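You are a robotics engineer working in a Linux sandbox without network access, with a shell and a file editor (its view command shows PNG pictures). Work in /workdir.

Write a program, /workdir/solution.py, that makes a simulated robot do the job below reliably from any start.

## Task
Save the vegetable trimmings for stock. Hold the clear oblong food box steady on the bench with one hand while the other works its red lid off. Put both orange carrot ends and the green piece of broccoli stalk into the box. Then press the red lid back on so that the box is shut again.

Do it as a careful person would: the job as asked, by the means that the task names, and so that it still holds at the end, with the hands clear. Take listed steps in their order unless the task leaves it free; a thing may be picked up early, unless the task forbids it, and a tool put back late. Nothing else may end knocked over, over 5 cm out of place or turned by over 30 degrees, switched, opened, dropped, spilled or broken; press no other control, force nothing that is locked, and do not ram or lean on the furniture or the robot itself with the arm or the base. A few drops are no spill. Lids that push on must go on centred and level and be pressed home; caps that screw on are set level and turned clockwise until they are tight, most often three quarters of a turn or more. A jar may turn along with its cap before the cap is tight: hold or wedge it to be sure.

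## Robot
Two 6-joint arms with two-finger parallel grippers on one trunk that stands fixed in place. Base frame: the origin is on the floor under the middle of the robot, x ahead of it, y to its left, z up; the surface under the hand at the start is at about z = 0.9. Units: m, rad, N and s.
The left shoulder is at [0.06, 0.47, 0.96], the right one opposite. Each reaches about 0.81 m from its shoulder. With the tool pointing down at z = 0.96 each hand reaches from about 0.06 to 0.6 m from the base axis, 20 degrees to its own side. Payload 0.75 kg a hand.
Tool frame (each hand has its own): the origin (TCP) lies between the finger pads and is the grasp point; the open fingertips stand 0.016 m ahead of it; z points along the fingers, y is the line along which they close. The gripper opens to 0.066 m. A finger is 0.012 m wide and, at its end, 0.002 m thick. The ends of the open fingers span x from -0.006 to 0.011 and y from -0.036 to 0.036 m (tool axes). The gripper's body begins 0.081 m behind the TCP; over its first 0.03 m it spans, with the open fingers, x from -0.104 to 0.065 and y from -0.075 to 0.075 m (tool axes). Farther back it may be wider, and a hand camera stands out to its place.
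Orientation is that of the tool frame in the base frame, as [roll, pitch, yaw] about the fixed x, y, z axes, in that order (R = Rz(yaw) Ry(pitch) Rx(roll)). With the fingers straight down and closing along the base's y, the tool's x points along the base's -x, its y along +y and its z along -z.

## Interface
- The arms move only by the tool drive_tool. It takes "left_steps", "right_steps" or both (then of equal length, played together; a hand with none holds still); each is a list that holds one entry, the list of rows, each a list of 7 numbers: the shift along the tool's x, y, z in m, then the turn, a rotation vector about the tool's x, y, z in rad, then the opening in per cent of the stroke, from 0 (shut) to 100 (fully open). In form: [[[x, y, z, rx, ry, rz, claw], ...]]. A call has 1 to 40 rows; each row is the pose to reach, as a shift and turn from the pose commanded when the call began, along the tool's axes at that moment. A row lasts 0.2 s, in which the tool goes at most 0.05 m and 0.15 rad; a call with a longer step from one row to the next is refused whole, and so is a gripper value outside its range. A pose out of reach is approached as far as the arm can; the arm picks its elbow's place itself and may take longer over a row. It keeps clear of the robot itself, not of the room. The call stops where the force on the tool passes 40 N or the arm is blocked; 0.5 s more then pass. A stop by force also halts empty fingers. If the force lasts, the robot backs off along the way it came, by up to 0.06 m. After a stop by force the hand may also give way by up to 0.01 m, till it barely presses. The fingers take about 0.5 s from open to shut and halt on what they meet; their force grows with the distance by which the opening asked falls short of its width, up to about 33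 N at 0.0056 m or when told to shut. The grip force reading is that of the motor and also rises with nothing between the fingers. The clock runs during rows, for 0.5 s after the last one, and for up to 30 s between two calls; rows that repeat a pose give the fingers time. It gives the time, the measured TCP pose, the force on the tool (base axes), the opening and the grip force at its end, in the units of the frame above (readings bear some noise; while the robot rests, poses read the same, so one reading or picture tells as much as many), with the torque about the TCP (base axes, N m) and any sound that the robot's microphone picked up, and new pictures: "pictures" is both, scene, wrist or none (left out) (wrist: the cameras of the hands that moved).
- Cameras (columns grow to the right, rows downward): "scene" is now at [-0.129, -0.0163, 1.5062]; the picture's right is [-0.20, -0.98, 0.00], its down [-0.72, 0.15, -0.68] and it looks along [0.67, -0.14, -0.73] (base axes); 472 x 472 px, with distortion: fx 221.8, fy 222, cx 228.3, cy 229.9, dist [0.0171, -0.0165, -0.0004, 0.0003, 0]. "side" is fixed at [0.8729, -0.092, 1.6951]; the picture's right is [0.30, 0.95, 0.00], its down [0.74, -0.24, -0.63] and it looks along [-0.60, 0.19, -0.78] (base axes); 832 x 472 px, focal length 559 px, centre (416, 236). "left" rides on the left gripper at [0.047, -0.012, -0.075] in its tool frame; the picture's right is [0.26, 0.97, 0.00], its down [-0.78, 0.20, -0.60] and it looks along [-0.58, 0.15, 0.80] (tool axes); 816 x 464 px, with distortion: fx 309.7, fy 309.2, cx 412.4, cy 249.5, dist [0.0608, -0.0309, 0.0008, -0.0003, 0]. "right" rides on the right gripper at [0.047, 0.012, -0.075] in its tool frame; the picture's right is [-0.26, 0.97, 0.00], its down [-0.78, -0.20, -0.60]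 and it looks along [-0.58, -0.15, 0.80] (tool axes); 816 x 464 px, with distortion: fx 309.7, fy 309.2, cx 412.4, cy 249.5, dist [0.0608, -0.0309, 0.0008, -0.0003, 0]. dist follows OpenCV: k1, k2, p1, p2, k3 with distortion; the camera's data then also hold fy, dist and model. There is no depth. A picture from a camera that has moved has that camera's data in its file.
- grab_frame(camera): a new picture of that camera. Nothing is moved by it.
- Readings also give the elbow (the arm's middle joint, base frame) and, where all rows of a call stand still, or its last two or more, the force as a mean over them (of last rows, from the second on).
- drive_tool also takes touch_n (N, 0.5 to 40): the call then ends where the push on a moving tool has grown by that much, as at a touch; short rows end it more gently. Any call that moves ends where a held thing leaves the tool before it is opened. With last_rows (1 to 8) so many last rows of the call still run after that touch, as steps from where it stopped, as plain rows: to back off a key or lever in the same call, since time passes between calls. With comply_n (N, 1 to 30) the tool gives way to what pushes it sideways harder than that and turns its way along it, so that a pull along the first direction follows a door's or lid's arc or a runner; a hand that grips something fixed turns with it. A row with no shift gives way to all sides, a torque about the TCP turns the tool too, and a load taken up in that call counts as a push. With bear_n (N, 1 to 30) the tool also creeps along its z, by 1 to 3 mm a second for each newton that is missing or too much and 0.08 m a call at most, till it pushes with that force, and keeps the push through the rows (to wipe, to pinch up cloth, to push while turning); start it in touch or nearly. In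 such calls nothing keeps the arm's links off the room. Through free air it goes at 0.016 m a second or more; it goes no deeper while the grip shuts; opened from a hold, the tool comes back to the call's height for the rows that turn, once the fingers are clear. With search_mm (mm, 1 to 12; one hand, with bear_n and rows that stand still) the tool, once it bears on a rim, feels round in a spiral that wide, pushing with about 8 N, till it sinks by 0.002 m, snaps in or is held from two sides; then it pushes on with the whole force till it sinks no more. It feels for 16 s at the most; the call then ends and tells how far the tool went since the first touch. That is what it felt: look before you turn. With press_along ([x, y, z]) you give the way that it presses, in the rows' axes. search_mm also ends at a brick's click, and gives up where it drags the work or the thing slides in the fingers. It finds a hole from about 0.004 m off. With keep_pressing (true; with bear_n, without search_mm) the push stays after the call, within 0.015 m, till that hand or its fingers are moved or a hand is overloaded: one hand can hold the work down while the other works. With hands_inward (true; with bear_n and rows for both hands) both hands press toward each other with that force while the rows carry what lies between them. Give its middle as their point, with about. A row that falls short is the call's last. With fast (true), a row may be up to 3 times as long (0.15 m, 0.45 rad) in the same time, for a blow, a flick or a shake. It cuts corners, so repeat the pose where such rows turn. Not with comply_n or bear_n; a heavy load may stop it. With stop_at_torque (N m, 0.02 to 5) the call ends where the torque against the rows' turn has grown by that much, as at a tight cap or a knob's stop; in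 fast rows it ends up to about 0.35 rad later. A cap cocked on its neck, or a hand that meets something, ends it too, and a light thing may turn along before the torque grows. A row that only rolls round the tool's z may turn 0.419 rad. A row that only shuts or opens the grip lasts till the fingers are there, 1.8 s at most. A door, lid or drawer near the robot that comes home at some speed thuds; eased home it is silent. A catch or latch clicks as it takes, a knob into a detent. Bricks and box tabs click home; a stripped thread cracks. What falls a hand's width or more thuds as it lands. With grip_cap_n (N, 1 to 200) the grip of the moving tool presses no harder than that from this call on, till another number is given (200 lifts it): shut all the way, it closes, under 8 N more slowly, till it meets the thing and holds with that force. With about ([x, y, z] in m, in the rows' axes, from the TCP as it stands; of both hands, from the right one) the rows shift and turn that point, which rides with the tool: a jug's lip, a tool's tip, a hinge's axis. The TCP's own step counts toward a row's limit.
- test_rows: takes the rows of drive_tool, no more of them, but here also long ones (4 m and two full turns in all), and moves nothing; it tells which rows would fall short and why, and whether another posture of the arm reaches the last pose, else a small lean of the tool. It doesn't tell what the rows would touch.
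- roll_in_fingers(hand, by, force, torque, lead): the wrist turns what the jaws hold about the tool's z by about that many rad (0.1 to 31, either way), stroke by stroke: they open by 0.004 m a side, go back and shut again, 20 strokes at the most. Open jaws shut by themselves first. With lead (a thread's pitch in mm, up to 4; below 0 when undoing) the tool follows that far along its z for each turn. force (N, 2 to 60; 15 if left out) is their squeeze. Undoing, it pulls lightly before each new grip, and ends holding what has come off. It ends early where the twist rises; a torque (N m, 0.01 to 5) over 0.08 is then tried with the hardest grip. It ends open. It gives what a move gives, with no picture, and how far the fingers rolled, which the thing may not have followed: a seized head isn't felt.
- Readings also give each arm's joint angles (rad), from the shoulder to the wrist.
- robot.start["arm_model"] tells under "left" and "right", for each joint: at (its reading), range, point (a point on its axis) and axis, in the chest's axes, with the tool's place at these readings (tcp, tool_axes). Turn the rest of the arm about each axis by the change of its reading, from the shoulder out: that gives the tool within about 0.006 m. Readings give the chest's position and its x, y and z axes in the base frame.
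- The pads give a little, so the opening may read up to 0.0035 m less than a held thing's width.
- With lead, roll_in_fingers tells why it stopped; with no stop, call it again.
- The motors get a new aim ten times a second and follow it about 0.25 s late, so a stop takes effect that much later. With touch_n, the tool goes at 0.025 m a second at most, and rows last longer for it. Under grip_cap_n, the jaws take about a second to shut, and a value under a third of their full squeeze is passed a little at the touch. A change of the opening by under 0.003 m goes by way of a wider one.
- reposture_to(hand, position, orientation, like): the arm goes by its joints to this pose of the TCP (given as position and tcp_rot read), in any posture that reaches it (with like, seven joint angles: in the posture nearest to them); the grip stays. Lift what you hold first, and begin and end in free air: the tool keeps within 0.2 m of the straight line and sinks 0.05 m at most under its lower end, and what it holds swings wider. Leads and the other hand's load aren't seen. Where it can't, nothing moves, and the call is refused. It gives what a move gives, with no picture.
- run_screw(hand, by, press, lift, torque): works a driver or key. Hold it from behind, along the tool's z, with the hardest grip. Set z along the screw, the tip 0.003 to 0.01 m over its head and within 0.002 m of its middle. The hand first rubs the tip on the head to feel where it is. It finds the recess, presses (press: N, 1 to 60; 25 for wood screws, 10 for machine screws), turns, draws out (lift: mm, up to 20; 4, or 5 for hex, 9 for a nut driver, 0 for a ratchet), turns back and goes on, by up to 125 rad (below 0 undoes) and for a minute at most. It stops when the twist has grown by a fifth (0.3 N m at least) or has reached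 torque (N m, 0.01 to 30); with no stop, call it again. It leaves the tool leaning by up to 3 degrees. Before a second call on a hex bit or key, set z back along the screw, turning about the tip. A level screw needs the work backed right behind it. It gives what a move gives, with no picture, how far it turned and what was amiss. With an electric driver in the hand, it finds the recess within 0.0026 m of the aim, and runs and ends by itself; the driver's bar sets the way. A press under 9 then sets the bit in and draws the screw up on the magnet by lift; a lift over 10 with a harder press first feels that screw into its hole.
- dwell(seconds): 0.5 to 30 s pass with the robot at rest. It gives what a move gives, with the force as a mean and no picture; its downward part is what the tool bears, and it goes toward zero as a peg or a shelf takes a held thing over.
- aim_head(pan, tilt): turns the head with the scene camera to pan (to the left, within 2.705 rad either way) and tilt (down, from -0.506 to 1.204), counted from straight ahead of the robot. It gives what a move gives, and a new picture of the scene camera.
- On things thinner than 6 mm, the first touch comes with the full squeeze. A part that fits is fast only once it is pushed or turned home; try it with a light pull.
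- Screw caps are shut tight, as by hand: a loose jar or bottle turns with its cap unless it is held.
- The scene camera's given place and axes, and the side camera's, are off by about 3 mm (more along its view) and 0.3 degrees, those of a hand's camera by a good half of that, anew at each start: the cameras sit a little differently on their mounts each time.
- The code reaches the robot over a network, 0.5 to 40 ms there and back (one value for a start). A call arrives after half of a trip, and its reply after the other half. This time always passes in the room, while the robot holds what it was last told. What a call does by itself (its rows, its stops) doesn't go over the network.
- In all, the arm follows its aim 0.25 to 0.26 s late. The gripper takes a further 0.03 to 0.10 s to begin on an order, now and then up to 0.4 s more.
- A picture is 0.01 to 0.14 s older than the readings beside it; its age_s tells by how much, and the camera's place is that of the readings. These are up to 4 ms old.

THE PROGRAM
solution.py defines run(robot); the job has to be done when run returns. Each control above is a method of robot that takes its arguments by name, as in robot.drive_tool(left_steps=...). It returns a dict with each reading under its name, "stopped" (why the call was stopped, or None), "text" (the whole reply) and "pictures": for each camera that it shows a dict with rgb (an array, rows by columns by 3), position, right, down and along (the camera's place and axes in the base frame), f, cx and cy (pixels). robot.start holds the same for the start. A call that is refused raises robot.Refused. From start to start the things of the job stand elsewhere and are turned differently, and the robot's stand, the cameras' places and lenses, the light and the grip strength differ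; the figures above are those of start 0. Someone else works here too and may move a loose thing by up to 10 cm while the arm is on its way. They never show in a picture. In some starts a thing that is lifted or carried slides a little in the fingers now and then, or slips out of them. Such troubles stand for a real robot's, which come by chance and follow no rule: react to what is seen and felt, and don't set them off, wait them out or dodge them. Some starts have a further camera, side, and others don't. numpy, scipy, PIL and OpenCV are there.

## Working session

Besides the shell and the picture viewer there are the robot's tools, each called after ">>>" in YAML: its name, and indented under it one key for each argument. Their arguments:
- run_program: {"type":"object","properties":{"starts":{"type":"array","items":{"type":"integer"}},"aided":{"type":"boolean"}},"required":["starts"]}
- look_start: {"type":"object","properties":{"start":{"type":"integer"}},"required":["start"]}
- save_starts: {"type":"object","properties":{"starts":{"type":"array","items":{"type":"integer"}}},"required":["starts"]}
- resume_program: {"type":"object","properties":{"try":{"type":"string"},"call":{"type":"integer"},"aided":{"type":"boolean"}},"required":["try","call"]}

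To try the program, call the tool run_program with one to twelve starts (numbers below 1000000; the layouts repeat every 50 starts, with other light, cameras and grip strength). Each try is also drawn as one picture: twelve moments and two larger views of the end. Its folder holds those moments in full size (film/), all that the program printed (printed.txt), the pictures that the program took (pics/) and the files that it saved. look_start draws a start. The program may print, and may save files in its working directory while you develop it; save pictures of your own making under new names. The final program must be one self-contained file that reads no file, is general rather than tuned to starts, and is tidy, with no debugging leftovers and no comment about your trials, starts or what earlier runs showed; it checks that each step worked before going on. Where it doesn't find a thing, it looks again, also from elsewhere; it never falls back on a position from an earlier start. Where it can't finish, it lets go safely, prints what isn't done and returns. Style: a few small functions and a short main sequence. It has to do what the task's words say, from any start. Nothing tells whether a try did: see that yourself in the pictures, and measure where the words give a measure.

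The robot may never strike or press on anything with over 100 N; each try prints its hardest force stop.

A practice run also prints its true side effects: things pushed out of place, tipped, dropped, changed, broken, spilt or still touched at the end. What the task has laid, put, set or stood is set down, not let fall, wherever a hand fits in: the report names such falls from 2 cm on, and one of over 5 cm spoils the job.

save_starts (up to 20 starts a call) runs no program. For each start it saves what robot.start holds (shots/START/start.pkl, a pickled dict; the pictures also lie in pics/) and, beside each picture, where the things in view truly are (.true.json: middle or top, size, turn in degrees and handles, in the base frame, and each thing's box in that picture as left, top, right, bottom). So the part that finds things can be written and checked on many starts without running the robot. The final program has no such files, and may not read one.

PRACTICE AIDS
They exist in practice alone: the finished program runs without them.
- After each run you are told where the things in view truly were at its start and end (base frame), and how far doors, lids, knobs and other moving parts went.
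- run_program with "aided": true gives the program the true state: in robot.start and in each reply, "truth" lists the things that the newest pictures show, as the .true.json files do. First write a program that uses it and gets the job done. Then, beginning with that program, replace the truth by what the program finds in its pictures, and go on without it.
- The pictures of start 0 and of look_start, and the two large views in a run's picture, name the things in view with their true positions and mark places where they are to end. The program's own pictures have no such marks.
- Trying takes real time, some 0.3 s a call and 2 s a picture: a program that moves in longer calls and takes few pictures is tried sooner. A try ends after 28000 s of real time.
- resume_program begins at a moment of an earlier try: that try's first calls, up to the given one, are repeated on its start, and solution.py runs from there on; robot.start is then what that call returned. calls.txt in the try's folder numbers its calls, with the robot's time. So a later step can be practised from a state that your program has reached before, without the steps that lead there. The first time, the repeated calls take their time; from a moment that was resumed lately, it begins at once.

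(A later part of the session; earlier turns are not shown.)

```bash
cd /workdir && cat src/c_pictures.py
```

```text
# ---------------------------------------------------------------------------------- pictures

class View:
    """A picture, with its colour cast taken out, and the camera that took it."""

    def __init__(self, picture):
        rgb = picture["rgb"].astype(np.float32)
        low, high = rgb.min(-1), rgb.max(-1)
        grey = np.median(rgb[(low > 0.7 * high) & (low > 40) & (high < 235)], axis=0)
        self.rgb = rgb * (grey.mean() / grey).astype(np.float32)
        axes = np.column_stack([picture["right"], picture["down"], picture["along"]])
        self.pose = Pose(picture["position"], Rotation.from_matrix(axes).as_matrix())
        self.focal = np.array([picture["f"], picture.get("fy", picture["f"])])
        self.centre = np.array([picture["cx"], picture["cy"]])
        self.distortion = np.array(picture.get("dist", np.zeros(5)), float)
        self.hidden = np.zeros(rgb.shape[:2], np.uint8)
        hue, self.saturation, self.value = cv2.split(cv2.cvtColor(self.rgb, cv2.COLOR_RGB2HSV))
        self.hue = (hue + 60) % 360 - 60

    def project(self, points):
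        local = self.pose.inverse() @ points
        x, y = np.moveaxis(local[..., :2] / np.maximum(local[..., 2:], 1e-3), -1, 0)
        k1, k2, p1, p2, k3 = self.distortion
        r2 = np.minimum(x * x + y * y, 3.0)
        k = 1 + r2 * (k1 + r2 * (k2 + r2 * k3))
        bent = [x * k + 2 * p1 * x * y + p2 * (r2 + 2 * x * x), y * k + 2 * p2 * x * y + p1 * (r2 + 2 * y * y)]
        return np.stack(bent, -1) * self.focal + self.centre

    def on_plane(self, pixel, z):
        """The point at height z that a pixel shows; None if it looks too flat for that."""
        lens = np.vstack([np.column_stack([np.diag(self.focal), self.centre]), UP])
        ray = self.pose.R @ [*cv2.undistortPoints(np.array([[pixel]], float), lens, self.distortion).ravel(), 1]
        return self.pose.p + ray * (z - self.pose.p[2]) / ray[2] if ray[2] < -0.2 else None

    def hide(self, points):
        hull = cv2.convexHull(np.clip(self.project(points), -9999, 9999).round().astype(np.int32))
        cv2.fillConvexPoly(self.hidden, hull, 1)
        cv2.polylines(self.hidden, [hull], True, 1, 9)

    def shows(self, pixels, unless=None):
        blocked = self.hidden if unless is None else self.hidden | unless
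        u, v = np.moveaxis(np.clip(np.round(pixels), -1, 9999).astype(int), -1, 0)
        height, width = blocked.shape
        return (u > 3) & (u < width - 4) & (v > 3) & (v < height - 4) & (blocked[v % height, u % width] == 0)

    def sample(self, pixels):
        return cv2.remap(self.rgb, pixels.astype(np.float32), None, cv2.INTER_LINEAR, borderMode=cv2.BORDER_REPLICATE)

    def patches(self, colour):
        """The outlines of the patches of a colour."""
        (low, high), saturation, chroma = colour
        mask = (self.hue > low) & (self.hue < high) & (self.saturation > saturation) & (self.value > 25)
        mask = cv2.morphologyEx(mask.astype(np.uint8), cv2.MORPH_OPEN, np.ones((2, 2), np.uint8))
        labels = cv2.connectedComponents(mask)[1]
        vivid = np.isin(labels, labels[(mask > 0) & (self.saturation * self.value > chroma)])
        outlines = cv2.findContours(vivid.astype(np.uint8), cv2.RETR_EXTERNAL, cv2.CHAIN_APPROX_NONE)[0]
        return [outline[:, 0] - 0.5 for outline in outlines if len(outline) > 8]


def plan_grid(middle, span, cell):
    """Points of a level square about middle; columns run along the base's x, rows along its y."""
    x, y = np.meshgrid(*[np.arange(-span, span + cell / 2, cell)] * 2)
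    return middle + np.stack([x, y, 0 * x], -1)


def redness(rgb):
    return (rgb[..., 0] - rgb[..., 1:].mean(-1)) / (rgb.sum(-1) + 25)


def leaves_red(inner, outer):
    a, b = redness(inner), redness(outer)
    return (a - b) * (a > 0.1) * (b < 0.6 * a) / 0.06


def leaves_dark(inner, outer):
    a, b = np.sqrt(inner.max(-1)), np.sqrt(outer.max(-1))
    return (b - a) * (a < 9.5) / 1.5


def changes_shade(inner, outer):
    return np.minimum(np.abs((inner - outer).mean(-1)) / 3, 6)


def find_steps(view, pixels, normals, reach, contrast):
    """How far along each normal the clearest step in colour lies, and whether there is one."""
    along, half = np.arange(-reach - 3, reach + 3.01, 0.5), 5
    middles, rows = along[half:-half], np.arange(len(pixels))
    lines = view.sample(pixels[:, None] + normals[:, None] * along[:, None])
    steps = contrast(lines[:, :-2 * half], lines[:, 2 * half:])
    best = np.argmax(steps * np.exp(-0.3 * (middles / reach) ** 2), axis=1)
    window = lines[rows[:, None], best[:, None] + np.arange(2 * half + 1)]
    window = window - window[:, -2:].mean(1, keepdims=True)
    inner = window[:, :2].mean(1, keepdims=True)
    share = np.clip((window * inner).sum(-1) / ((inner ** 2).sum(-1) + 1e-6), 0, 1)
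    return middles[best] + (share.sum(1) - half - 0.5) / 2, steps[rows, best] > 1


Fit = namedtuple("Fit", "hits share pose")


def fit_edges(view, model, contrast, guess, spread, reaches, about=None, nudge=(0, 0, 0)):
    """Moves guess, which may be off by spread (m, rad), till the model's edges lie on the picture's."""
    x, prior = np.r_[nudge, 0, 0, 0.0], np.array(spread) ** -2.0

    def placed(x):
        return guess.moved(x[:3], x[3:], about)

    for reach in reaches:
        pose = placed(x)
        points, tangents, outward = model(pose.inverse() @ view.pose.p)
        pixels = view.project(pose @ points)
        along, out = (view.project(pose @ (points + 1e-4 * way)) - pixels for way in (tangents, outward))
        normals = along[:, ::-1] * [1, -1] / (np.linalg.norm(along, axis=1, keepdims=True) + 1e-12)
        normals *= np.sign((normals * out).sum(1, keepdims=True))
        offsets, found = find_steps(view, pixels, normals, reach, contrast)
        targets = pixels + normals * offsets[:, None]
        found &= view.shows(targets)
        if found.sum() < 10:
            return Fit(0, 0, guess)

        def misses(x):
            return ((view.project(placed(x) @ points) - targets) * normals).sum(1)[found]

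        for scale in np.maximum(reach / np.array([4, 6, 8, 10]), 0.6):
            miss = misses(x)
            slopes = np.column_stack([(misses(x + step) - miss) / 1e-5 for step in np.eye(6) * 1e-5])
            weighted = slopes.T * 0.25 / (1 + (miss / scale) ** 2)
            x = x - np.linalg.solve(weighted @ slopes + np.diag(prior), weighted @ miss + prior * x)
    hits = (np.abs(miss) < 1.2).sum()
    return Fit(hits, hits / max(view.shows(pixels).sum(), hits, 1), placed(x))


def fit_outline(view, kind, outline, guess, spread, slack):
    """Fits a shape to the free sides of a patch of colour; None unless they match."""
    ways = oblong(1, 1, 1, count=24)[1][:, :2]
    extent = outline @ ways.T
    covers = (view.value < 55) | (view.saturation > 0.4)
    free = view.shows(outline[extent.argmax(0)] + 3 * ways, unless=covers)
    if free.sum() < 10:
        return None

    def misses(x):
        pixels = view.project(guess.moved(x[:3] * spread[:3], x[3:] * spread[3:]) @ kind.points)
        return np.r_[((pixels @ ways.T).max(0) - extent.max(0) - 0.4)[free], x]

    result = least_squares(misses, np.zeros(6), loss="soft_l1", max_nfev=30)
    miss, size = np.sqrt(np.mean(result.fun[:-6] ** 2)), np.ptp(extent, axis=0).mean()
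    pose = guess.moved(result.x[:3] * spread[:3], result.x[3:] * spread[3:])
    return Fit(-result.cost, free.mean(), pose) if miss < 0.6 + slack * size else None


def hull_area(pixels):
    return cv2.contourArea(cv2.convexHull(pixels.astype(np.float32)))


def halves(outline):
    centred = outline - outline.mean(0)
    side = centred @ np.linalg.svd(centred, full_matrices=False)[2][0] > 0
    return outline[side], outline[~side]


def find_things(view, kind, z, height_spread=0.001, tilt_spread=0.001, slack=0.035):
    """All things of a kind in a picture; z is the height at which their frames are expected."""
    spread = np.array([0.2, 0.2, height_spread, tilt_spread, tilt_spread, 3])
    outlines, things = view.patches(kind.colour), []
    while outlines:
        outline = outlines.pop()
        middle = view.on_plane(outline.mean(0), z)
        if middle is None:
            continue
        guesses = [Pose(middle, turn_deg(z=yaw)) for yaw in (-90, -30, -150)[:1 if kind is CARROT else 3]]
        size = hull_area(outline) / hull_area(view.project(guesses[0] @ kind.points))
        if kind is CARROT and 1.6 < size < 2.8:     # two that touch
            outlines += halves(outline)
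        elif 0.2 < size < 2:
            fits = [fit for fit in (fit_outline(view, kind, outline, guess, spread, slack) for guess in guesses) if fit]
            if fits:
                pose = max(fits, key=lambda fit: fit.hits).pose
                things.append(Thing(kind, pose @ Pose(R=turn_deg(z=180 * (pose.R[1, 0] > 0)))))
    return things


def nearest(things, pose, within):
    thing = min(things, key=lambda thing: thing.pose.distance(pose), default=None)
    return thing if thing and thing.pose.distance(pose) < within else None


def fit_lid(view, guess, about, tilt_spread):
    """The lid's exact pose, if it is in the picture; about is the point where guess is best."""
    spread, reaches = [0.005] * 3 + [tilt_spread] * 2 + [0.05], (16, 10, 6, 4, 3, 3)
    starts = [(guess, nudge * 0.005) for nudge in np.vstack([np.zeros(3), np.eye(3), -np.eye(3)])]
    starts += [(thing.pose, np.zeros(3)) for thing in find_things(view, LID, guess.p[2], 0.02, tilt_spread)]
    fit = max((fit_edges(view, lid_edges, leaves_red, start, spread, reaches, about, nudge)
               for start, nudge in starts), key=lambda fit: fit.hits)
    return fit.pose if fit.hits > 30 and fit.share > 0.55 else None


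def search_rim(view, near):
    """The place within a hand's length of near where edges run most like the box's rim."""
    cell, grid = 0.0015, plan_grid(near.p + RIM * UP, 0.21, 0.0015)
    pixels = view.project(grid)
    shade = cv2.GaussianBlur(view.sample(pixels).mean(-1), (0, 0), 0.8)
    slope = cv2.Sobel(shade, cv2.CV_32F, 1, 0) + 1j * cv2.Sobel(shade, cv2.CV_32F, 0, 1)
    usable = cv2.erode(view.shows(pixels).astype(np.uint8), np.ones((3, 3), np.uint8))
    grain = usable * slope ** 2 / (np.abs(slope) ** 2 + 15 ** 2)     # an edge's direction, without its sign
    points, normals = (np.vstack(part) for part in zip(*[oblong(*ring) for ring in BOX_RINGS[:2]]))
    best = (-np.inf, near)
    for yaw in range(-180, 0, 3):
        R, stencil = turn_deg(z=yaw), np.zeros((121, 121), complex)
        u, v = (60 + points @ R.T / cell)[:, :2].round().astype(int).T
        stencil[v, u] = (normals @ R.T @ [1, 1j, 0]) ** 2
        score = sum(cv2.filter2D(part(grain).astype(np.float32), -1, part(stencil), borderType=cv2.BORDER_CONSTANT)
                    for part in (np.real, np.imag))
        _, top, _, (u, v) = cv2.minMaxLoc(cv2.GaussianBlur(score, (0, 0), 0.8))
        if top > best[0]:
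            best = top, on_bench(*grid[v, u, :2], yaw)
    return best[1]


def fit_box(view, near):
    """The open box's pose, from the faint edges of its flange and floor; None if they are not seen."""
    view = copy(view)
    view.hidden = view.hidden | cv2.dilate((view.saturation > 0.27).astype(np.uint8), np.ones((7, 7), np.uint8))
    guess = search_rim(view, near)
    sight = (view.pose.p - guess.p) / np.linalg.norm(view.pose.p - guess.p)
    fit = max((fit_edges(view, box_edges, changes_shade, guess, [0.004] * 3 + [0.01, 0.01, 0.03], (4, 3, 2, 2),
                         guess.p + RIM * UP, sight * nudge) for nudge in (0, 0.004, -0.004)), key=lambda fit: fit.hits)
    return fit.pose if fit.hits > 60 and fit.share > 0.45 else None


def bench_room(view, middle):
    """A function that tells how far points stay from anything that is not bare bench."""
    cell, grid = 0.005, plan_grid(on_bench(*middle.p[:2]).p, 0.5, 0.005)
    pixels = view.project(grid)
    plan = cv2.medianBlur(view.sample(pixels), 5)
    rough = cv2.morphologyEx(plan, cv2.MORPH_GRADIENT, np.ones((3, 3))).max(-1)
    plain = (rough < 0.16 * plan.max(-1)) & view.shows(pixels)
    areas = cv2.connectedComponents(plain.astype(np.uint8), connectivity=4)[1]
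    close = plain & (np.linalg.norm(grid - grid[100, 100], axis=-1) < 0.18)
    bare = areas == np.bincount(areas[close]).argmax()
    room = cv2.distanceTransform(bare.astype(np.uint8), cv2.DIST_L2, 5) * cell

    def room_at(points):
        u, v = np.clip(np.round((points - grid[0, 0])[..., :2] / cell), 0, 200).astype(int).T
        return room[v, u].T

    return room_at
```

```bash
cd /workdir && cat src/d_arms.py
```

```text
# -------------------------------------------------------------------------------------- arms

JOINTS = [0, 1, 3, 4, 5, 6]                                      # the readings of the six joints that move
ERROR_SPREAD = np.r_[np.radians([1.5, 1.5, 1.5, 4, 3, 3]), 0.008, 0.008, 0.005]     # joints, then shoulder
ELBOW, WRIST = 2, 4


def dead_band(reach):
    """How far short friction stops each joint; the shoulder's friction grows with its load."""
    return np.array([3.2, max(41 * reach, 12), 8, 2.2, 4.3, 2.4]) * 1e-3


def orientation(axes):
    return Rotation.from_matrix(np.transpose(axes)).as_matrix()


class Chain:
    """An arm's kinematics, from the joints to the fingertips."""

    def __init__(self, start, name):
        model = {key: np.array(value) for key, value in start["arm_model"][name].items()}
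        chest = Pose(start["chest position"], orientation(start["chest axes"]))
        self.zero, self.points = model["at"][JOINTS], chest @ model["point"][JOINTS]
        axes = model["axis"][JOINTS] @ chest.R.T
        self.axes = axes / np.linalg.norm(axes, axis=1, keepdims=True)
        self.tips = chest @ Pose(model["tcp"], orientation(model["tool_axes"])) @ Pose(TIP)
        self.low, self.high = model["range"][JOINTS].T + [[0.08], [-0.08]]
        self.low[[ELBOW, WRIST]] = 0.9, 0.13      # a straight elbow reads false forces, a straight wrist jerks

    def forward(self, q):
        link, axes, points = Pose(), [], []
        for axis, point, angle in zip(self.axes, self.points, q - self.zero):
            axes.append(link.R @ axis)
            points.append(link @ point)
            link = link @ Pose().moved(by=axis * angle, about=point)
        tips = link @ self.tips
        return tips, np.vstack([np.cross(axes, tips.p - points).T, np.transpose(axes)])

    def solve(self, pose, q):
        """Joint angles near q that give the pose, or None."""
        for _ in range(40):
            tips, jacobian = self.forward(q)
            miss = tips.way_to(pose)
            if np.abs(miss).max() < 2e-5:
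                return q
            step = np.linalg.solve(jacobian.T @ jacobian + 1e-6 * np.eye(6), jacobian.T @ miss)
            q = q + step * min(1, 0.4 / np.abs(step).max())
        return None

    def posture(self, pose):
        """Joint angles that give the pose with the elbow up and the wrist bent down, or None."""
        shoulder, elbow, wrist = self.points[[1, ELBOW, WRIST]]
        stretch = np.linalg.norm(pose @ (self.tips.inverse() @ wrist) - shoulder)
        if stretch > np.linalg.norm(elbow - shoulder) + np.linalg.norm(wrist - elbow) - 0.002:
            return None
        heading = np.arctan2(*(pose.p - shoulder)[1::-1])
        q = self.solve(pose, np.array([heading, 0, 1.5, 0, 1.2, 0]))
        if q is not None and q[WRIST] < 0:
            q = self.solve(pose, q * [1, 1, 1, 1, -1, 1] + [0, 0, 0, np.pi, 0, np.pi])
        return None if q is None else (q + np.pi) % (2 * np.pi) - np.pi


class Hand:
    """One arm. Its poses are true ones: errors holds what its readings have been found to be off by."""

    def __init__(self, rig, name):
        self.rig, self.name, self.chain = rig, name, Chain(rig.robot.start, name)
        self.shoulder = Pose(self.chain.points[0])
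        self.errors, self.refuge = np.zeros(9), None      # refuge: where its load can be let go
        self.mount, self.mount_share = None, 0
        self.opening, self.sag, self.command = STROKE, np.zeros(6), self.read_pose()
        self.read_joints()

    def reading(self, key):
        return self.rig.reply[f"{self.name}_{key}"]

    def read_pose(self):
        return Pose(self.reading("position"), Rotation.from_euler("xyz", self.reading("tcp_rot")).as_matrix()) @ Pose(TIP)

    def read_joints(self):
        rounded = np.array(self.reading("joint angles"))[JOINTS]
        exact = self.chain.solve(self.read_pose(), rounded)
        self.q = rounded if exact is None else exact

    def pose_at(self, q, errors=None):
        errors = self.errors if errors is None else errors
        return self.chain.forward(q + errors[:6])[0].moved(errors[6:])

    @property
    def pose(self):
        return self.pose_at(self.q)

    @property
    def width(self):
        return self.reading("grip_width")

    def posture(self, pose):
        """The readings of the joints at a pose, or None."""
        q = self.chain.posture(pose.moved(-self.errors[6:]))
        return None if q is None else q - self.errors[:6]

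    def ease(self, *poses):
        """The least room that a joint has left at these poses; below zero if one is out of reach."""
        postures = [self.posture(pose) for pose in poses]
        return min(-1 if q is None else np.minimum(q - self.chain.low, self.chain.high - q).min() for q in postures)

    def leaning(self, pose):
        """The pose with the hand leant toward the shoulder, or away, as far as it takes to reach it."""
        axis = np.cross(pose.p - self.shoulder.p, UP)
        for angle in np.radians(sorted(range(-21, 50, 3), key=abs)):
            leant = pose.moved(by=axis / np.linalg.norm(axis) * angle)
            if self.ease(leant) > 0:
                return leant
        raise Trouble(f"the {self.name} hand cannot reach its place")

    def drive(self, poses, **options):
        """Commands these poses one after the other, in as many rows as they take."""
        steps = []
        for before, after in zip([self.command] + poses, poses):
            way = before.way_to(after)
            count = 1 + int(max(np.linalg.norm(way[:3]) / 0.042, np.linalg.norm(way[3:]) / 0.13))
            steps += [before.moved(*np.split(way * (i + 1) / count, 2)) for i in range(count)]
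        for first in range(0, len(steps), 40):
            part, tcp = steps[first:first + 40], self.command @ Pose(-TIP)
            rows = [[*Pose().way_to(tcp.inverse() @ step @ Pose(-TIP)).tolist(), 100 * self.opening / STROKE] for step in part]
            stopped = self.rig.call("drive_tool", **{f"{self.name}_steps": [rows]}, **options)["stopped"]
            self.command = self.read_pose() if stopped else part[-1]
            self.read_joints()
            check(not stopped, f"the {self.name} hand was stopped: {stopped}")

    def path_to(self, goal, step):
        """Joint angles along the straight line to goal; a wide turn goes the way of the joints."""
        start, end = self.pose, self.posture(goal)
        check(self.ease(goal) > -0.06, f"the {self.name} hand cannot reach its place")
        way, swing = start.way_to(goal), end - self.q
        count = 1 + int(max(np.linalg.norm(way[:3]) / step, np.abs(swing).max() / 0.11))
        path = []
        for share in np.arange(1, count + 1) / count:
            q, pose = self.q + swing * share + self.errors[:6], start.moved(*np.split(way * share, 2))
            if np.abs(swing).max() > 1:
                pose = Pose(pose.p, self.chain.forward(q)[0].R)
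            exact = self.chain.solve(pose.moved(-self.errors[6:]), q)
            path.append((q if exact is None else exact) - self.errors[:6])
        return path

    def go(self, goal, step=0.03, touching=False):
        """Goes to goal, aiming past it by each joint's sag and dead band."""
        start, path, band = self.q, self.path_to(goal, step), dead_band(self.shoulder.distance(goal))
        aimed, signs, commands = self.chain.solve(self.command, start), np.zeros(6), []
        lead = self.sag if aimed is None else aimed - start
        for before, q in zip([start] + path, path):
            turning = np.abs(q - before) > 0.0015 / len(path)
            signs = np.where(turning, np.sign(q - before), signs)
            lead = np.where(turning, self.sag + signs * band, lead)
            commands.append(self.chain.forward(q + lead)[0])
        self.drive(commands)
        if not touching:
            lag = path[-1] + lead - self.q
            self.sag = np.where(np.abs(self.q - start) > 0.004, lag - signs * band,
                                np.clip(self.sag, lag - band, lag + band))

    def shove(self, shift):
        """Shifts the command, whatever the hand meets."""
        self.drive([self.command.moved(shift)])

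    def jaws(self, opening, force=200, rows=3):
        self.opening = float(min(opening, STROKE))
        self.drive([self.command] * rows, grip_cap_n=force)

    def look(self):
        """A new view from the hand. The open fingertips in it tell how the camera truly sits."""
        view, pose = self.rig.view(self.name), self.pose
        if self.mount is None:
            self.mount = self.read_pose().inverse() @ view.pose
        view.pose = pose @ self.mount
        if self.mount_share < 0.97 and self.width > STROKE - 0.001:
            fit = fit_edges(view, finger_edges, leaves_dark, pose, [0.002] * 3 + [0.004] * 3, (20, 12, 6, 3), view.pose.p)
            if fit.share > max(self.mount_share, 0.6):
                self.mount, self.mount_share = fit.pose.inverse() @ view.pose, fit.share
                view.pose = pose @ self.mount
        for side in (1, -1):
            view.hide(pose @ np.vstack(finger_corners(side, self.width, (0, 0.03, 0.06))))
        return view

    def learn_errors(self, sightings, lid):
        """Fits the errors to sightings (joint angles, pose from the camera) of the lid; gives the worst miss."""
        def misses(errors):
            ways = [lid.way_to(self.pose_at(q, errors) @ self.mount @ seen) for q, seen in sightings]
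            return np.r_[np.ravel(ways / np.repeat([0.0012, 0.02], 3)), errors / ERROR_SPREAD]

        result = least_squares(misses, self.errors, x_scale=ERROR_SPREAD, loss="soft_l1", f_scale=2)
        self.errors = result.x
        return np.abs(result.fun[:-9]).max()

    def rise(self):
        if self.pose.p[2] < CARRY - 0.005:
            self.go(self.leaning(self.pose.at_height(CARRY)), step=0.015)

    def travel(self, goal):
        """Goes up, across and down, so that the fingers and their load pass over everything."""
        self.rise()
        if goal.p[2] < CARRY:
            self.go(self.leaning(goal.at_height(CARRY)))
        self.go(self.leaning(goal))

    def release(self):
        """Opens a little and draws the fingers back."""
        self.jaws(self.width + 0.009)
        self.refuge = None
        if self.pose.p[2] < CARRY - 0.005:
            self.go(self.leaning(self.pose.backed(0.05)), step=0.008, touching=True)

    def rest(self):
        """Goes where it hides nothing from the head's camera."""
        home = Pose(self.shoulder.p * [0, 1, 0] + [0.28, 0, BENCH + 0.24], aim(0, 90))
        self.rise()
        self.opening = STROKE
        if np.abs(self.pose.way_to(home)).max() > 0.1:
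            self.go(home, step=0.04)


class Rig:
    """The robot, and what is known of the job."""

    def __init__(self, robot):
        self.robot, self.reply = robot, robot.start
        self.left, self.right = Hand(self, "left"), Hand(self, "right")
        self.lid, self.box, self.shut = None, None, True
        self.stowed = 0      # trimmings in the box, where one may hide another

    def call(self, tool, **arguments):
        reply = getattr(self.robot, tool)(**arguments)
        self.reply = {**self.reply, **reply}
        for sound in re.findall(r"\b(pop|snap)\b", reply["text"]):
            self.shut = sound == "snap"
        return reply

    def view(self, camera):
        return View(self.call("grab_frame", camera=camera)["pictures"][camera])

    def overview(self):
        self.right.rest()
        self.left.rest()
        return self.view("scene")
```

```bash
cd /workdir && cat src/e_looking.py src/f_trimmings.py
```

```text
# ----------------------------------------------------------------------------------- looking

HEAD_TURNS = ((-0.2, 0.9), (0.3, 0.9), (-0.7, 0.9), (-0.2, 0.6))
LID_LOOKOUTS = {     # in the lid's frame
    "right": [Pose([0, -0.03, 0.12], aim(90, 85)), Pose([0, -0.05, 0.07], aim(90, 65)), Pose([0.1, 0, 0.06], aim(180, 60)),
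              Pose([-0.03, 0, 0.1], aim(180, 90, 180)), Pose([-0.06, 0, 0.06], aim(180, 65, 180))],
    "left": [Pose([-0.16, 0, 0.09], aim(0, 58)), Pose([-0.14, -0.04, 0.07], aim(25, 52)),
             Pose([-0.14, 0.03, 0.06], aim(-20, 48))]}
BOX_LOOKOUT = Pose([0, -0.018, 0.115], aim(90, 88))
SEARCH_SHIFTS = ((0, 0, 0), (-0.05, -0.03, 0.05), (0.06, 0.05, 0.03), (-0.03, 0.13, 0.05), (0.06, -0.08, 0.03))


def spot_lid(rig, height, height_spread):
    """Finds the lid roughly with the head's camera."""
    last, within = (Pose(), 0.7) if rig.lid is None else (rig.lid, 0.3)
    for turned in (None, *HEAD_TURNS):
        if turned:
            rig.call("aim_head", pan=turned[0], tilt=turned[1])
        lid = nearest(find_things(rig.overview(), LID, BENCH + height, height_spread), last, within)
        if lid:
            rig.lid = lid.pose
            return lid.pose
    raise Trouble("the lid is not to be seen")


def see_lid(hand, guess, tilt_spread=0.01):
    lid = fit_lid(hand.look(), guess, hand.pose.p, tilt_spread)
    check(lid, "the lid is not where it should be")
    hand.rig.lid = lid
    return lid


def find_lid(rig):
    """The exact pose of the lid, wherever it lies."""
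    guess = spot_lid(rig, (LID_SHUT + LID_LYING) / 2, 0.03)
    rig.right.travel(on_bench(*guess.p[:2], guess.yaw_deg) @ Pose([0, -0.03, 0.15], aim(90, 85)))
    return see_lid(rig.right, guess, 0.1)


def calibrate(rig):
    """Each hand looks at the lid from several sides, and learns from it where it truly is."""
    lid = spot_lid(rig, LID_SHUT, 0.001)
    for hand in (rig.right, rig.left):
        sightings, miss = [], 0
        for lookout in LID_LOOKOUTS[hand.name]:
            hand.travel(lid @ lookout)
            view = hand.look()
            seen = fit_lid(view, lid, hand.pose.p, 0.06)
            if seen:
                sightings.append((hand.q, view.pose.inverse() @ seen))
                miss = hand.learn_errors(sightings, lid)
        check(len(sightings) >= len(LID_LOOKOUTS[hand.name]) - 1 and miss < 3, "the views of the lid do not agree")
        hand.rest()
    check(spot_lid(rig, LID_SHUT, 0.001).distance(lid) < 0.005, "the box has been moved")


def see_box(rig):
    """Finds the box from above, open or shut, and gives the view."""
    hand = rig.right
    for shift in SEARCH_SHIFTS:
        for _ in range(2):
            hand.travel((rig.box @ BOX_LOOKOUT).moved(shift))
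            view = hand.look()
            box = fit_lid(view, rig.box.moved(LID_SHUT * UP), None, 0.01) if rig.shut else fit_box(view, rig.box)
            if not box:
                break
            last, rig.box, shift = rig.box, on_bench(*box.p[:2], box.yaw_deg), (0, 0, 0)
            if box.distance(last) < 0.025:
                return view
    raise Trouble("the box is not to be seen")


def trimmings_in(view, box):
    found = find_things(view, CARROT, BENCH) + find_things(view, STALK, BENCH)
    return sorted((thing for thing in found if thing.pose.distance(box) < 0.42), key=lambda thing: thing.pose.distance(box))


def add_missing(known, found):
    """Adds to known those of found that are new, up to the number that there is of each kind."""
    for thing in found:
        alike = [other for other in known if other.kind is thing.kind]
        if len(alike) < TRIMMINGS[thing.kind.name] and not nearest(alike, thing.pose, 0.025):
            known.append(thing)


Stock = namedtuple("Stock", "inside outside room_at")


def take_stock(rig):
    """Where all the trimmings are, and where the bench is free."""
    overview = rig.overview()
    from_above = trimmings_in(see_box(rig), rig.box)

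    def in_box(thing):
        return not rig.shut and outside_by(rig.box.inverse() @ thing.pose.p, BOX.half_sides, BOX.radius) < -0.015

    known = []
    add_missing(known, filter(in_box, from_above))
    add_missing(known, trimmings_in(overview, rig.box) + from_above)
    for shift in SEARCH_SHIFTS[1:]:
        if len(known) < sum(TRIMMINGS.values()):
            rig.right.travel((rig.box @ BOX_LOOKOUT).moved(shift))
            add_missing(known, trimmings_in(rig.right.look(), rig.box))
    inside, outside = list(filter(in_box, known)), [thing for thing in known if not in_box(thing)]
    check(len(outside) + max(len(inside), rig.stowed) >= sum(TRIMMINGS.values()), "a trimming is not to be seen")
    rig.stowed = sum(TRIMMINGS.values()) - len(outside)
    return Stock(inside, outside, bench_room(overview, rig.box))


# ------------------------------------------------------------------------------ the trimmings

PLAY = 0.018     # the jaws open this much wider than what they take


def free_spot(stock, footprint, wish, usable, swings_deg=(0,)):
    """The usable pose nearest to wish at which a footprint lies on bare bench."""
    shifts = sorted(plan_grid(np.zeros(3), 0.3, 0.015).reshape(-1, 3), key=np.linalg.norm)
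    for shift, swing in product(shifts, np.radians(swings_deg)):
        spot = wish.moved(shift, swing * UP)
        points = spot @ footprint
        if stock.room_at(points).min() > 0.025 and gap(stock.outside, points) > 0.035 and usable(spot):
            return spot
    raise Trouble("there is no free place on the bench")


def width_in(thing, grasp):
    return np.ptp((grasp.inverse() @ thing.kind.points)[:, 1])


def plan_grasp(hand, thing, obstacles, most_tilt_deg):
    """The most upright grasp, in the thing's frame, that the hand reaches and has room for; or None."""
    ways = [range(0, 360, 30)] if thing.kind is CARROT else [(0, 180), (90, 270)]
    for headings, tilt in product(ways, range(0, most_tilt_deg + 1, 6)):
        rated = []
        for heading, roll in product(headings, (0, 180)):
            grasp = Pose(0.0095 * UP, aim(heading, 90 - tilt, roll)).backed(-0.0055)
            way_in = [(thing.pose @ grasp).backed(distance) for distance in (0, 0.03)]
            points = hand_points(width_in(thing, grasp) + PLAY)
            room = gap(obstacles, np.vstack([pose @ points for pose in way_in]))
            if room > 0.004 and hand.ease(*way_in) > 0.05:
                rated.append((100 * min(room, 0.02) - 0.4 * abs(hand.posture(way_in[0])[-1]), grasp))
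        if rated:
            return max(rated, key=lambda pair: pair[0])[1]
    return None


def see_trimming(hand, thing):
    found = find_things(hand.look(), thing.kind, thing.pose.p[2], 0.002, slack=0.12)
    seen = nearest(found, thing.pose, 0.022)
    check(seen, f"the {thing.kind.name} is not where it was")
    swing = 0 if thing.kind is CARROT else (seen.pose.yaw_deg - thing.pose.yaw_deg + 90) % 180 - 90
    return Thing(thing.kind, Pose(seen.pose.p, turn_deg(z=thing.pose.yaw_deg + swing)))


def pick(hand, thing, grasp):
    hand.rise()
    hand.opening = width_in(thing, grasp) + PLAY
    hand.travel((thing.pose @ grasp).backed(0.08))
    for distance in (0.03, 0):
        thing = see_trimming(hand, thing)
        hand.go((thing.pose @ grasp).backed(distance), step=0.008)
    hand.jaws(0, force=12, rows=7)
    check(0.012 < hand.width < width_in(thing, grasp) + 0.005, f"the fingers have missed the {thing.kind.name}")
    hand.refuge = hand.pose.moved(0.001 * UP)
    hand.rise()
    check(hand.width > 0.012, f"the {thing.kind.name} has slipped out")


def set_down(hand, place):
    hand.travel(place.moved(0.02 * UP))
    hand.go(place, step=0.005, touching=True)
    hand.release()


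def plan_drop(rig, load, inside):
    """Where in the box the right hand can let go of its load (points in its frame), clear of the rest."""
    points, rated = np.vstack([load, hand_points(rig.right.width + 0.01)]), []
    for x, lean, pitch in product(np.linspace(-0.036, 0.036, 7), range(-24, 25, 12), (0, 12)):
        place = rig.box @ Pose([x, 0, 0], turn_deg(y=lean) @ aim(90, 90 - pitch))
        place = place.moved((BENCH + 0.007 - (place @ points)[:, 2].min()) * UP)
        room = gap(inside, place @ load) if inside else abs(x)
        while gap(inside, place @ points) < -0.002:
            place = place.moved(0.002 * UP)
        if wall_room(rig.box, place @ points) > 0.005:
            rated.append((room - place.p[2] - 0.0002 * (abs(lean) + pitch), place))
    for _, place in sorted(rated, key=lambda pair: -pair[0]):
        if rig.right.ease(place, place.moved(RIM * UP)) > 0:
            return place
    raise Trouble("the right hand cannot reach into the box")


def obstacles_round(rig, stock, thing):
    return [Thing(BOX, rig.box), Thing(LID, rig.lid)] + [other for other in stock.outside if other is not thing]


def move_aside(rig, stock, thing, keep_clear=None):
    """Lays a trimming where the right hand can take it, and away from the points keep_clear."""
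    obstacles = obstacles_round(rig, stock, thing)
    plans = ((hand, plan_grasp(hand, thing, obstacles, tilt)) for hand, tilt in ((rig.right, 30), (rig.left, 48), (rig.right, 48)))
    hand, grasp = next((plan for plan in plans if plan[1]), (None, None))
    check(hand, f"no hand can get at the {thing.kind.name}")
    points = hand_points(width_in(thing, grasp) + PLAY)

    def usable(spot):
        laid = Thing(thing.kind, spot)
        return ((keep_clear is None or gap([laid], keep_clear) > 0.025) and gap(obstacles, spot @ grasp @ points) > 0.015
                and hand.ease(spot @ grasp) > 0.05 and plan_grasp(rig.right, laid, obstacles, 24))

    spot = free_spot(stock, thing.kind.points, thing.pose, usable, (0, 45, -45, 90, -90))
    if hand is rig.left:
        rig.right.rest()
    pick(hand, thing, grasp)
    set_down(hand, (spot @ grasp).moved(0.002 * UP))


def put_in_box(rig, stock, thing, grasp):
    pick(rig.right, thing, grasp)
    see_box(rig)
    check(rig.right.width > 0.012, f"the {thing.kind.name} has slipped out")
    place = plan_drop(rig, grasp.inverse() @ thing.kind.points, stock.inside)
    rig.right.travel(place.moved((RIM + 0.01) * UP))
    rig.right.go(place, step=0.008, touching=True)
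    rig.right.jaws(rig.right.width + 0.007)
    rig.right.refuge = None
    rig.stowed += 1
    rig.right.go(place.moved(RIM * UP), step=0.01, touching=True)


def fill_box(rig):
    for _ in range(9):
        stock = take_stock(rig)
        if not stock.outside:
            return
        plans = [(thing, plan_grasp(rig.right, thing, obstacles_round(rig, stock, thing), 36))
                 for thing in sorted(stock.outside, key=lambda thing: thing.kind is STALK)]
        thing, grasp = next((plan for plan in plans if plan[1]), plans[0])
        if grasp:
            put_in_box(rig, stock, thing, grasp)
        else:
            move_aside(rig, stock, thing)
    raise Trouble("the trimmings do not stay in the box")
```

```bash
cd /workdir && cat src/g_lid.py src/h_main.py
```

```text
# ------------------------------------------------------------------------------------ the lid

FRONT, BACK = 1, -1
HOOK = np.array([-0.083, -0.047, -0.017])     # the corner of the lid's skirt that goes over the rim first
HOOK_PATH = (   # its place over the rim's corner in mm; how far the lid's right end and back edge are raised
    (-7, -7, 27, 7, 0), (-7, -7, 14, 7, 0), (-7, -7, 2, 7, 0),     # the left tab comes down beside the box,
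    (6, -7, 2, 7, 0), (8, -7, 2, 0, 0),                            # meets it and lets the right tab down;
    (7, -7, -6, 0, 18), (7, 10, -6, 0, 18), (7, 11, -8, 0, 5))     # then the front skirt does the same
# A loose lid stands on its tabs and tips under the inner finger, so the outer one is held lower.
LOOSE_PINCH = Pose([-0.039, -0.0445, -0.006], turn_deg(x=15) @ aim(180, 65, 180))


def hold_on(side):
    """In the lid's frame: the fingers grip one long wall and the far corner, low and clear of the lid's tab."""
    return Pose([-0.0565, -0.0056 * side, 0.0068 - LID_SHUT], aim(23 * side, 35))


def pinch_on(side):
    """In the lid's frame: the fingers pinch its rim right over the wall that the other hand holds."""
    return Pose([-0.038, -0.0435 * side, -0.002], aim(180, 65, 180)).backed(-0.003)


def way_of_hold(lid, side):
    return np.vstack([(lid @ hold_on(side)).backed(distance) @ hand_points(STROKE) for distance in (0, 0.01, 0.02, 0.03)])


def in_the_way(stock, lid, side):
    return [thing for thing in stock.outside if gap([thing], way_of_hold(lid, side)) < 0.009]


def clear_the_way(rig):
    """Chooses the side from which the left hand holds the box, and lays aside the trimmings that lie there."""
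    for _ in range(5):
        stock = take_stock(rig)
        rig.lid = lid = rig.box.moved(LID_SHUT * UP)
        ease = {side: rig.left.ease(lid @ hold_on(side), (lid @ hold_on(side)).backed(0.05)) for side in (FRONT, BACK)}
        side = max(ease, key=lambda side: 30 * min(ease[side], 0.06) - len(in_the_way(stock, lid, side)) - 9 * (ease[side] < 0))
        check(ease[side] > -0.06, "the left hand cannot reach the box")
        if not in_the_way(stock, lid, side):
            return stock, side
        move_aside(rig, stock, in_the_way(stock, lid, side)[0], way_of_hold(lid, side))
    raise Trouble("the way to the box is not free")


def approach(hand, place, distances, tilt_spread=0.01):
    """Comes to a place in the lid's frame along the fingers, and looks at the lid at each of these distances."""
    lid = hand.rig.lid
    hand.travel((lid @ place).backed(distances[0]))
    for distance in (*distances[1:], 0):
        last, lid = lid, see_lid(hand, lid, tilt_spread)
        check(lid.distance(last) < 0.015, "the lid has been moved")
        hand.go(hand.leaning((lid @ place).backed(distance)), step=0.008 if distance else 0.004, touching=not distance)


def hold_box(hand, side):
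    approach(hand, hold_on(side), (0.12, 0.05, 0.03, 0.015))
    for force in (3, 14):
        hand.jaws(0.0515, force, rows=8)
        check(0.056 < hand.width < 0.0652, "the left hand has no hold on the box")


def pinch_lid(hand, pinch, tilt_spread=0.01):
    hand.rise()
    hand.opening = 0.03
    approach(hand, pinch, (0.08, 0.04, 0.018), tilt_spread)
    hand.jaws(0, force=5, rows=8)
    hand.jaws(0)
    check(0.007 < hand.width < 0.015, "the fingers have missed the lid's rim")
    hand.refuge = hand.pose


def grip_on_lid(hand, expected):
    """The hand's pose in the frame of the lid that it holds, as its camera sees it."""
    check(hand.width > 0.006, "the lid has slipped out")
    return see_lid(hand, hand.pose @ expected.inverse(), 0.08).inverse() @ hand.pose


def parking_place(rig, stock, pinch):
    def usable(spot):
        return spot.distance(rig.box) > 0.19 and rig.right.ease(spot @ pinch, spot @ LOOSE_PINCH) > 0.1

    return free_spot(stock, LID.points, rig.box @ Pose([0.21, 0, LID_LYING]), usable)


def park_lid(hand, spot, pinch):
    """Lifts the pinched lid off the box and lays it on the bench."""
    for lift in (0.006, 0.014, 0.02):
        hand.go(hand.pose.moved(lift * UP), step=0.004, touching=True)
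    grip = grip_on_lid(hand, pinch)
    hand.refuge = spot @ grip
    hand.travel(hand.refuge.moved(0.02 * UP))
    hand.go((spot @ grip_on_lid(hand, grip)).moved(-0.001 * UP), step=0.004, touching=True)
    hand.rig.lid = spot
    hand.release()


def open_box(rig):
    if not rig.shut:
        return take_loose_lid_off(rig)
    stock, side = clear_the_way(rig)
    spot = parking_place(rig, stock, pinch_on(side))
    rig.right.rest()
    hold_box(rig.left, side)
    pinch_lid(rig.right, pinch_on(side))
    for _ in range(10):
        if rig.shut and rig.left.width > 0.056:
            rig.right.shove(0.003 * UP)
    check(not rig.shut, "the lid has not come off")
    park_lid(rig.right, spot, pinch_on(side))
    rig.left.release()


def take_loose_lid_off(rig):
    if find_lid(rig).p[2] > BENCH + LID_LYING + 0.012:
        spot = parking_place(rig, Stock([], [], bench_room(rig.overview(), rig.box)), LOOSE_PINCH)
        pinch_lid(rig.right, LOOSE_PINCH, 0.05)
        check(not rig.shut, "the lid has snapped on")
        park_lid(rig.right, spot, LOOSE_PINCH)


def hooked(box, x, y, z, end_deg, edge_deg):
    R = turn_deg(x=edge_deg, y=-end_deg)
    return box @ Pose(HOOK + (LID_SHUT + 0.01) * UP + np.array([x, y, z]) / 1000 - R @ HOOK, R)


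def is_home(lid):
    rise = (lid @ oblong(*LID.half_sides, LID.radius)[0])[:, 2] - BENCH - LID_SHUT
    return rise.max() < 0.007 and rise.mean() > -0.003


def lay_lid_on(rig):
    """The skirt fits too closely to drop on. It is hooked over the rim at one end and one side, then levelled."""
    hand = rig.right
    see_box(rig)
    pinch_lid(hand, LOOSE_PINCH, 0.03)
    hand.rise()
    grip = grip_on_lid(hand, pinch_on(FRONT))
    hand.travel(hooked(rig.box, *HOOK_PATH[0]) @ grip)
    grip = grip_on_lid(hand, grip)
    for index, stage in enumerate(HOOK_PATH[1:]):
        hand.go(hooked(rig.box, *stage) @ grip, step=0.003, touching=index > 0)
    rig.lid = hand.pose @ grip.inverse()
    hand.release()


def slide_lid_home(rig):
    """If the lid's back edge has stayed on the rim, a push from the front lets it drop."""
    hand, behind = rig.right, Pose([0, -0.063, -0.011], aim(90, 70))
    hand.rise()
    hand.opening = 0
    hand.travel((rig.lid @ behind).backed(0.08))
    if not is_home(see_lid(hand, rig.lid, 0.05)):
        approach(hand, behind, (0.08, 0.03), 0.05)
        hand.go(hand.pose.moved(0.019 * rig.box.R[:, 1]), step=0.003, touching=True)
        hand.go((rig.lid @ behind).backed(0.07), step=0.008, touching=True)
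        pushed = on_bench(*rig.lid.p[:2], rig.lid.yaw_deg) @ Pose([0, 0.008, LID_SHUT])
        check(is_home(see_lid(hand, pushed, 0.05)), "the lid has not gone over the rim")


def press_lid(rig):
    hand, middle = rig.right, Pose(-0.0035 * UP, aim(90, 90))
    hand.rise()
    hand.opening = 0
    approach(hand, middle, (0.06, 0.025))
    for _ in range(4):
        hand.shove(-0.003 * UP)
    hand.go(hand.leaning(hand.pose.moved(0.03 * UP)), step=0.005, touching=True)
    hand.opening = STROKE
    hand.travel(rig.lid @ LID_LOOKOUTS["right"][1])
    check(is_home(see_lid(hand, rig.lid, 0.03)) and rig.shut, "the lid has not snapped home")


def shut_box(rig):
    if not rig.shut:
        take_loose_lid_off(rig)
        lay_lid_on(rig)
        slide_lid_home(rig)
    press_lid(rig)


# ------------------------------------------------------------------------------------ the job

def find_box(rig):
    calibrate(rig)
    rig.box = on_bench(*rig.lid.p[:2], rig.lid.yaw_deg)


def let_go(rig):
    """Sets down what a hand carries and takes both hands away."""
    for hand in (rig.right, rig.left):
        if hand.refuge and hand.width > 0.006:
            if hand.refuge.distance(hand.pose) > 0.03:
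                hand.travel(hand.refuge.moved(0.02 * UP))
            hand.go(hand.refuge, step=0.005, touching=True)
        hand.release()
        hand.rest()


def persist(rig, step, tries):
    """Runs a step till it works, letting go after each trouble."""
    for _ in range(tries):
        try:
            step(rig)
            return True
        except (Trouble, rig.robot.Refused) as trouble:
            print(f"{step.__name__}: {trouble}")
            if step is not let_go:
                persist(rig, let_go, 3)
    return False


def run(robot):
    rig = Rig(robot)
    steps = [(find_box, "find the box"), (open_box, "take the lid off"),
             (fill_box, "put the trimmings in"), (shut_box, "press the lid on")]
    for index, (step, _) in enumerate(steps):
        if not persist(rig, step, 6):
            print("Not done:", ", ".join(words for _, words in steps[index:]))
            return
    persist(rig, let_go, 3)
    print("The trimmings are in the box and the box is shut.")
```

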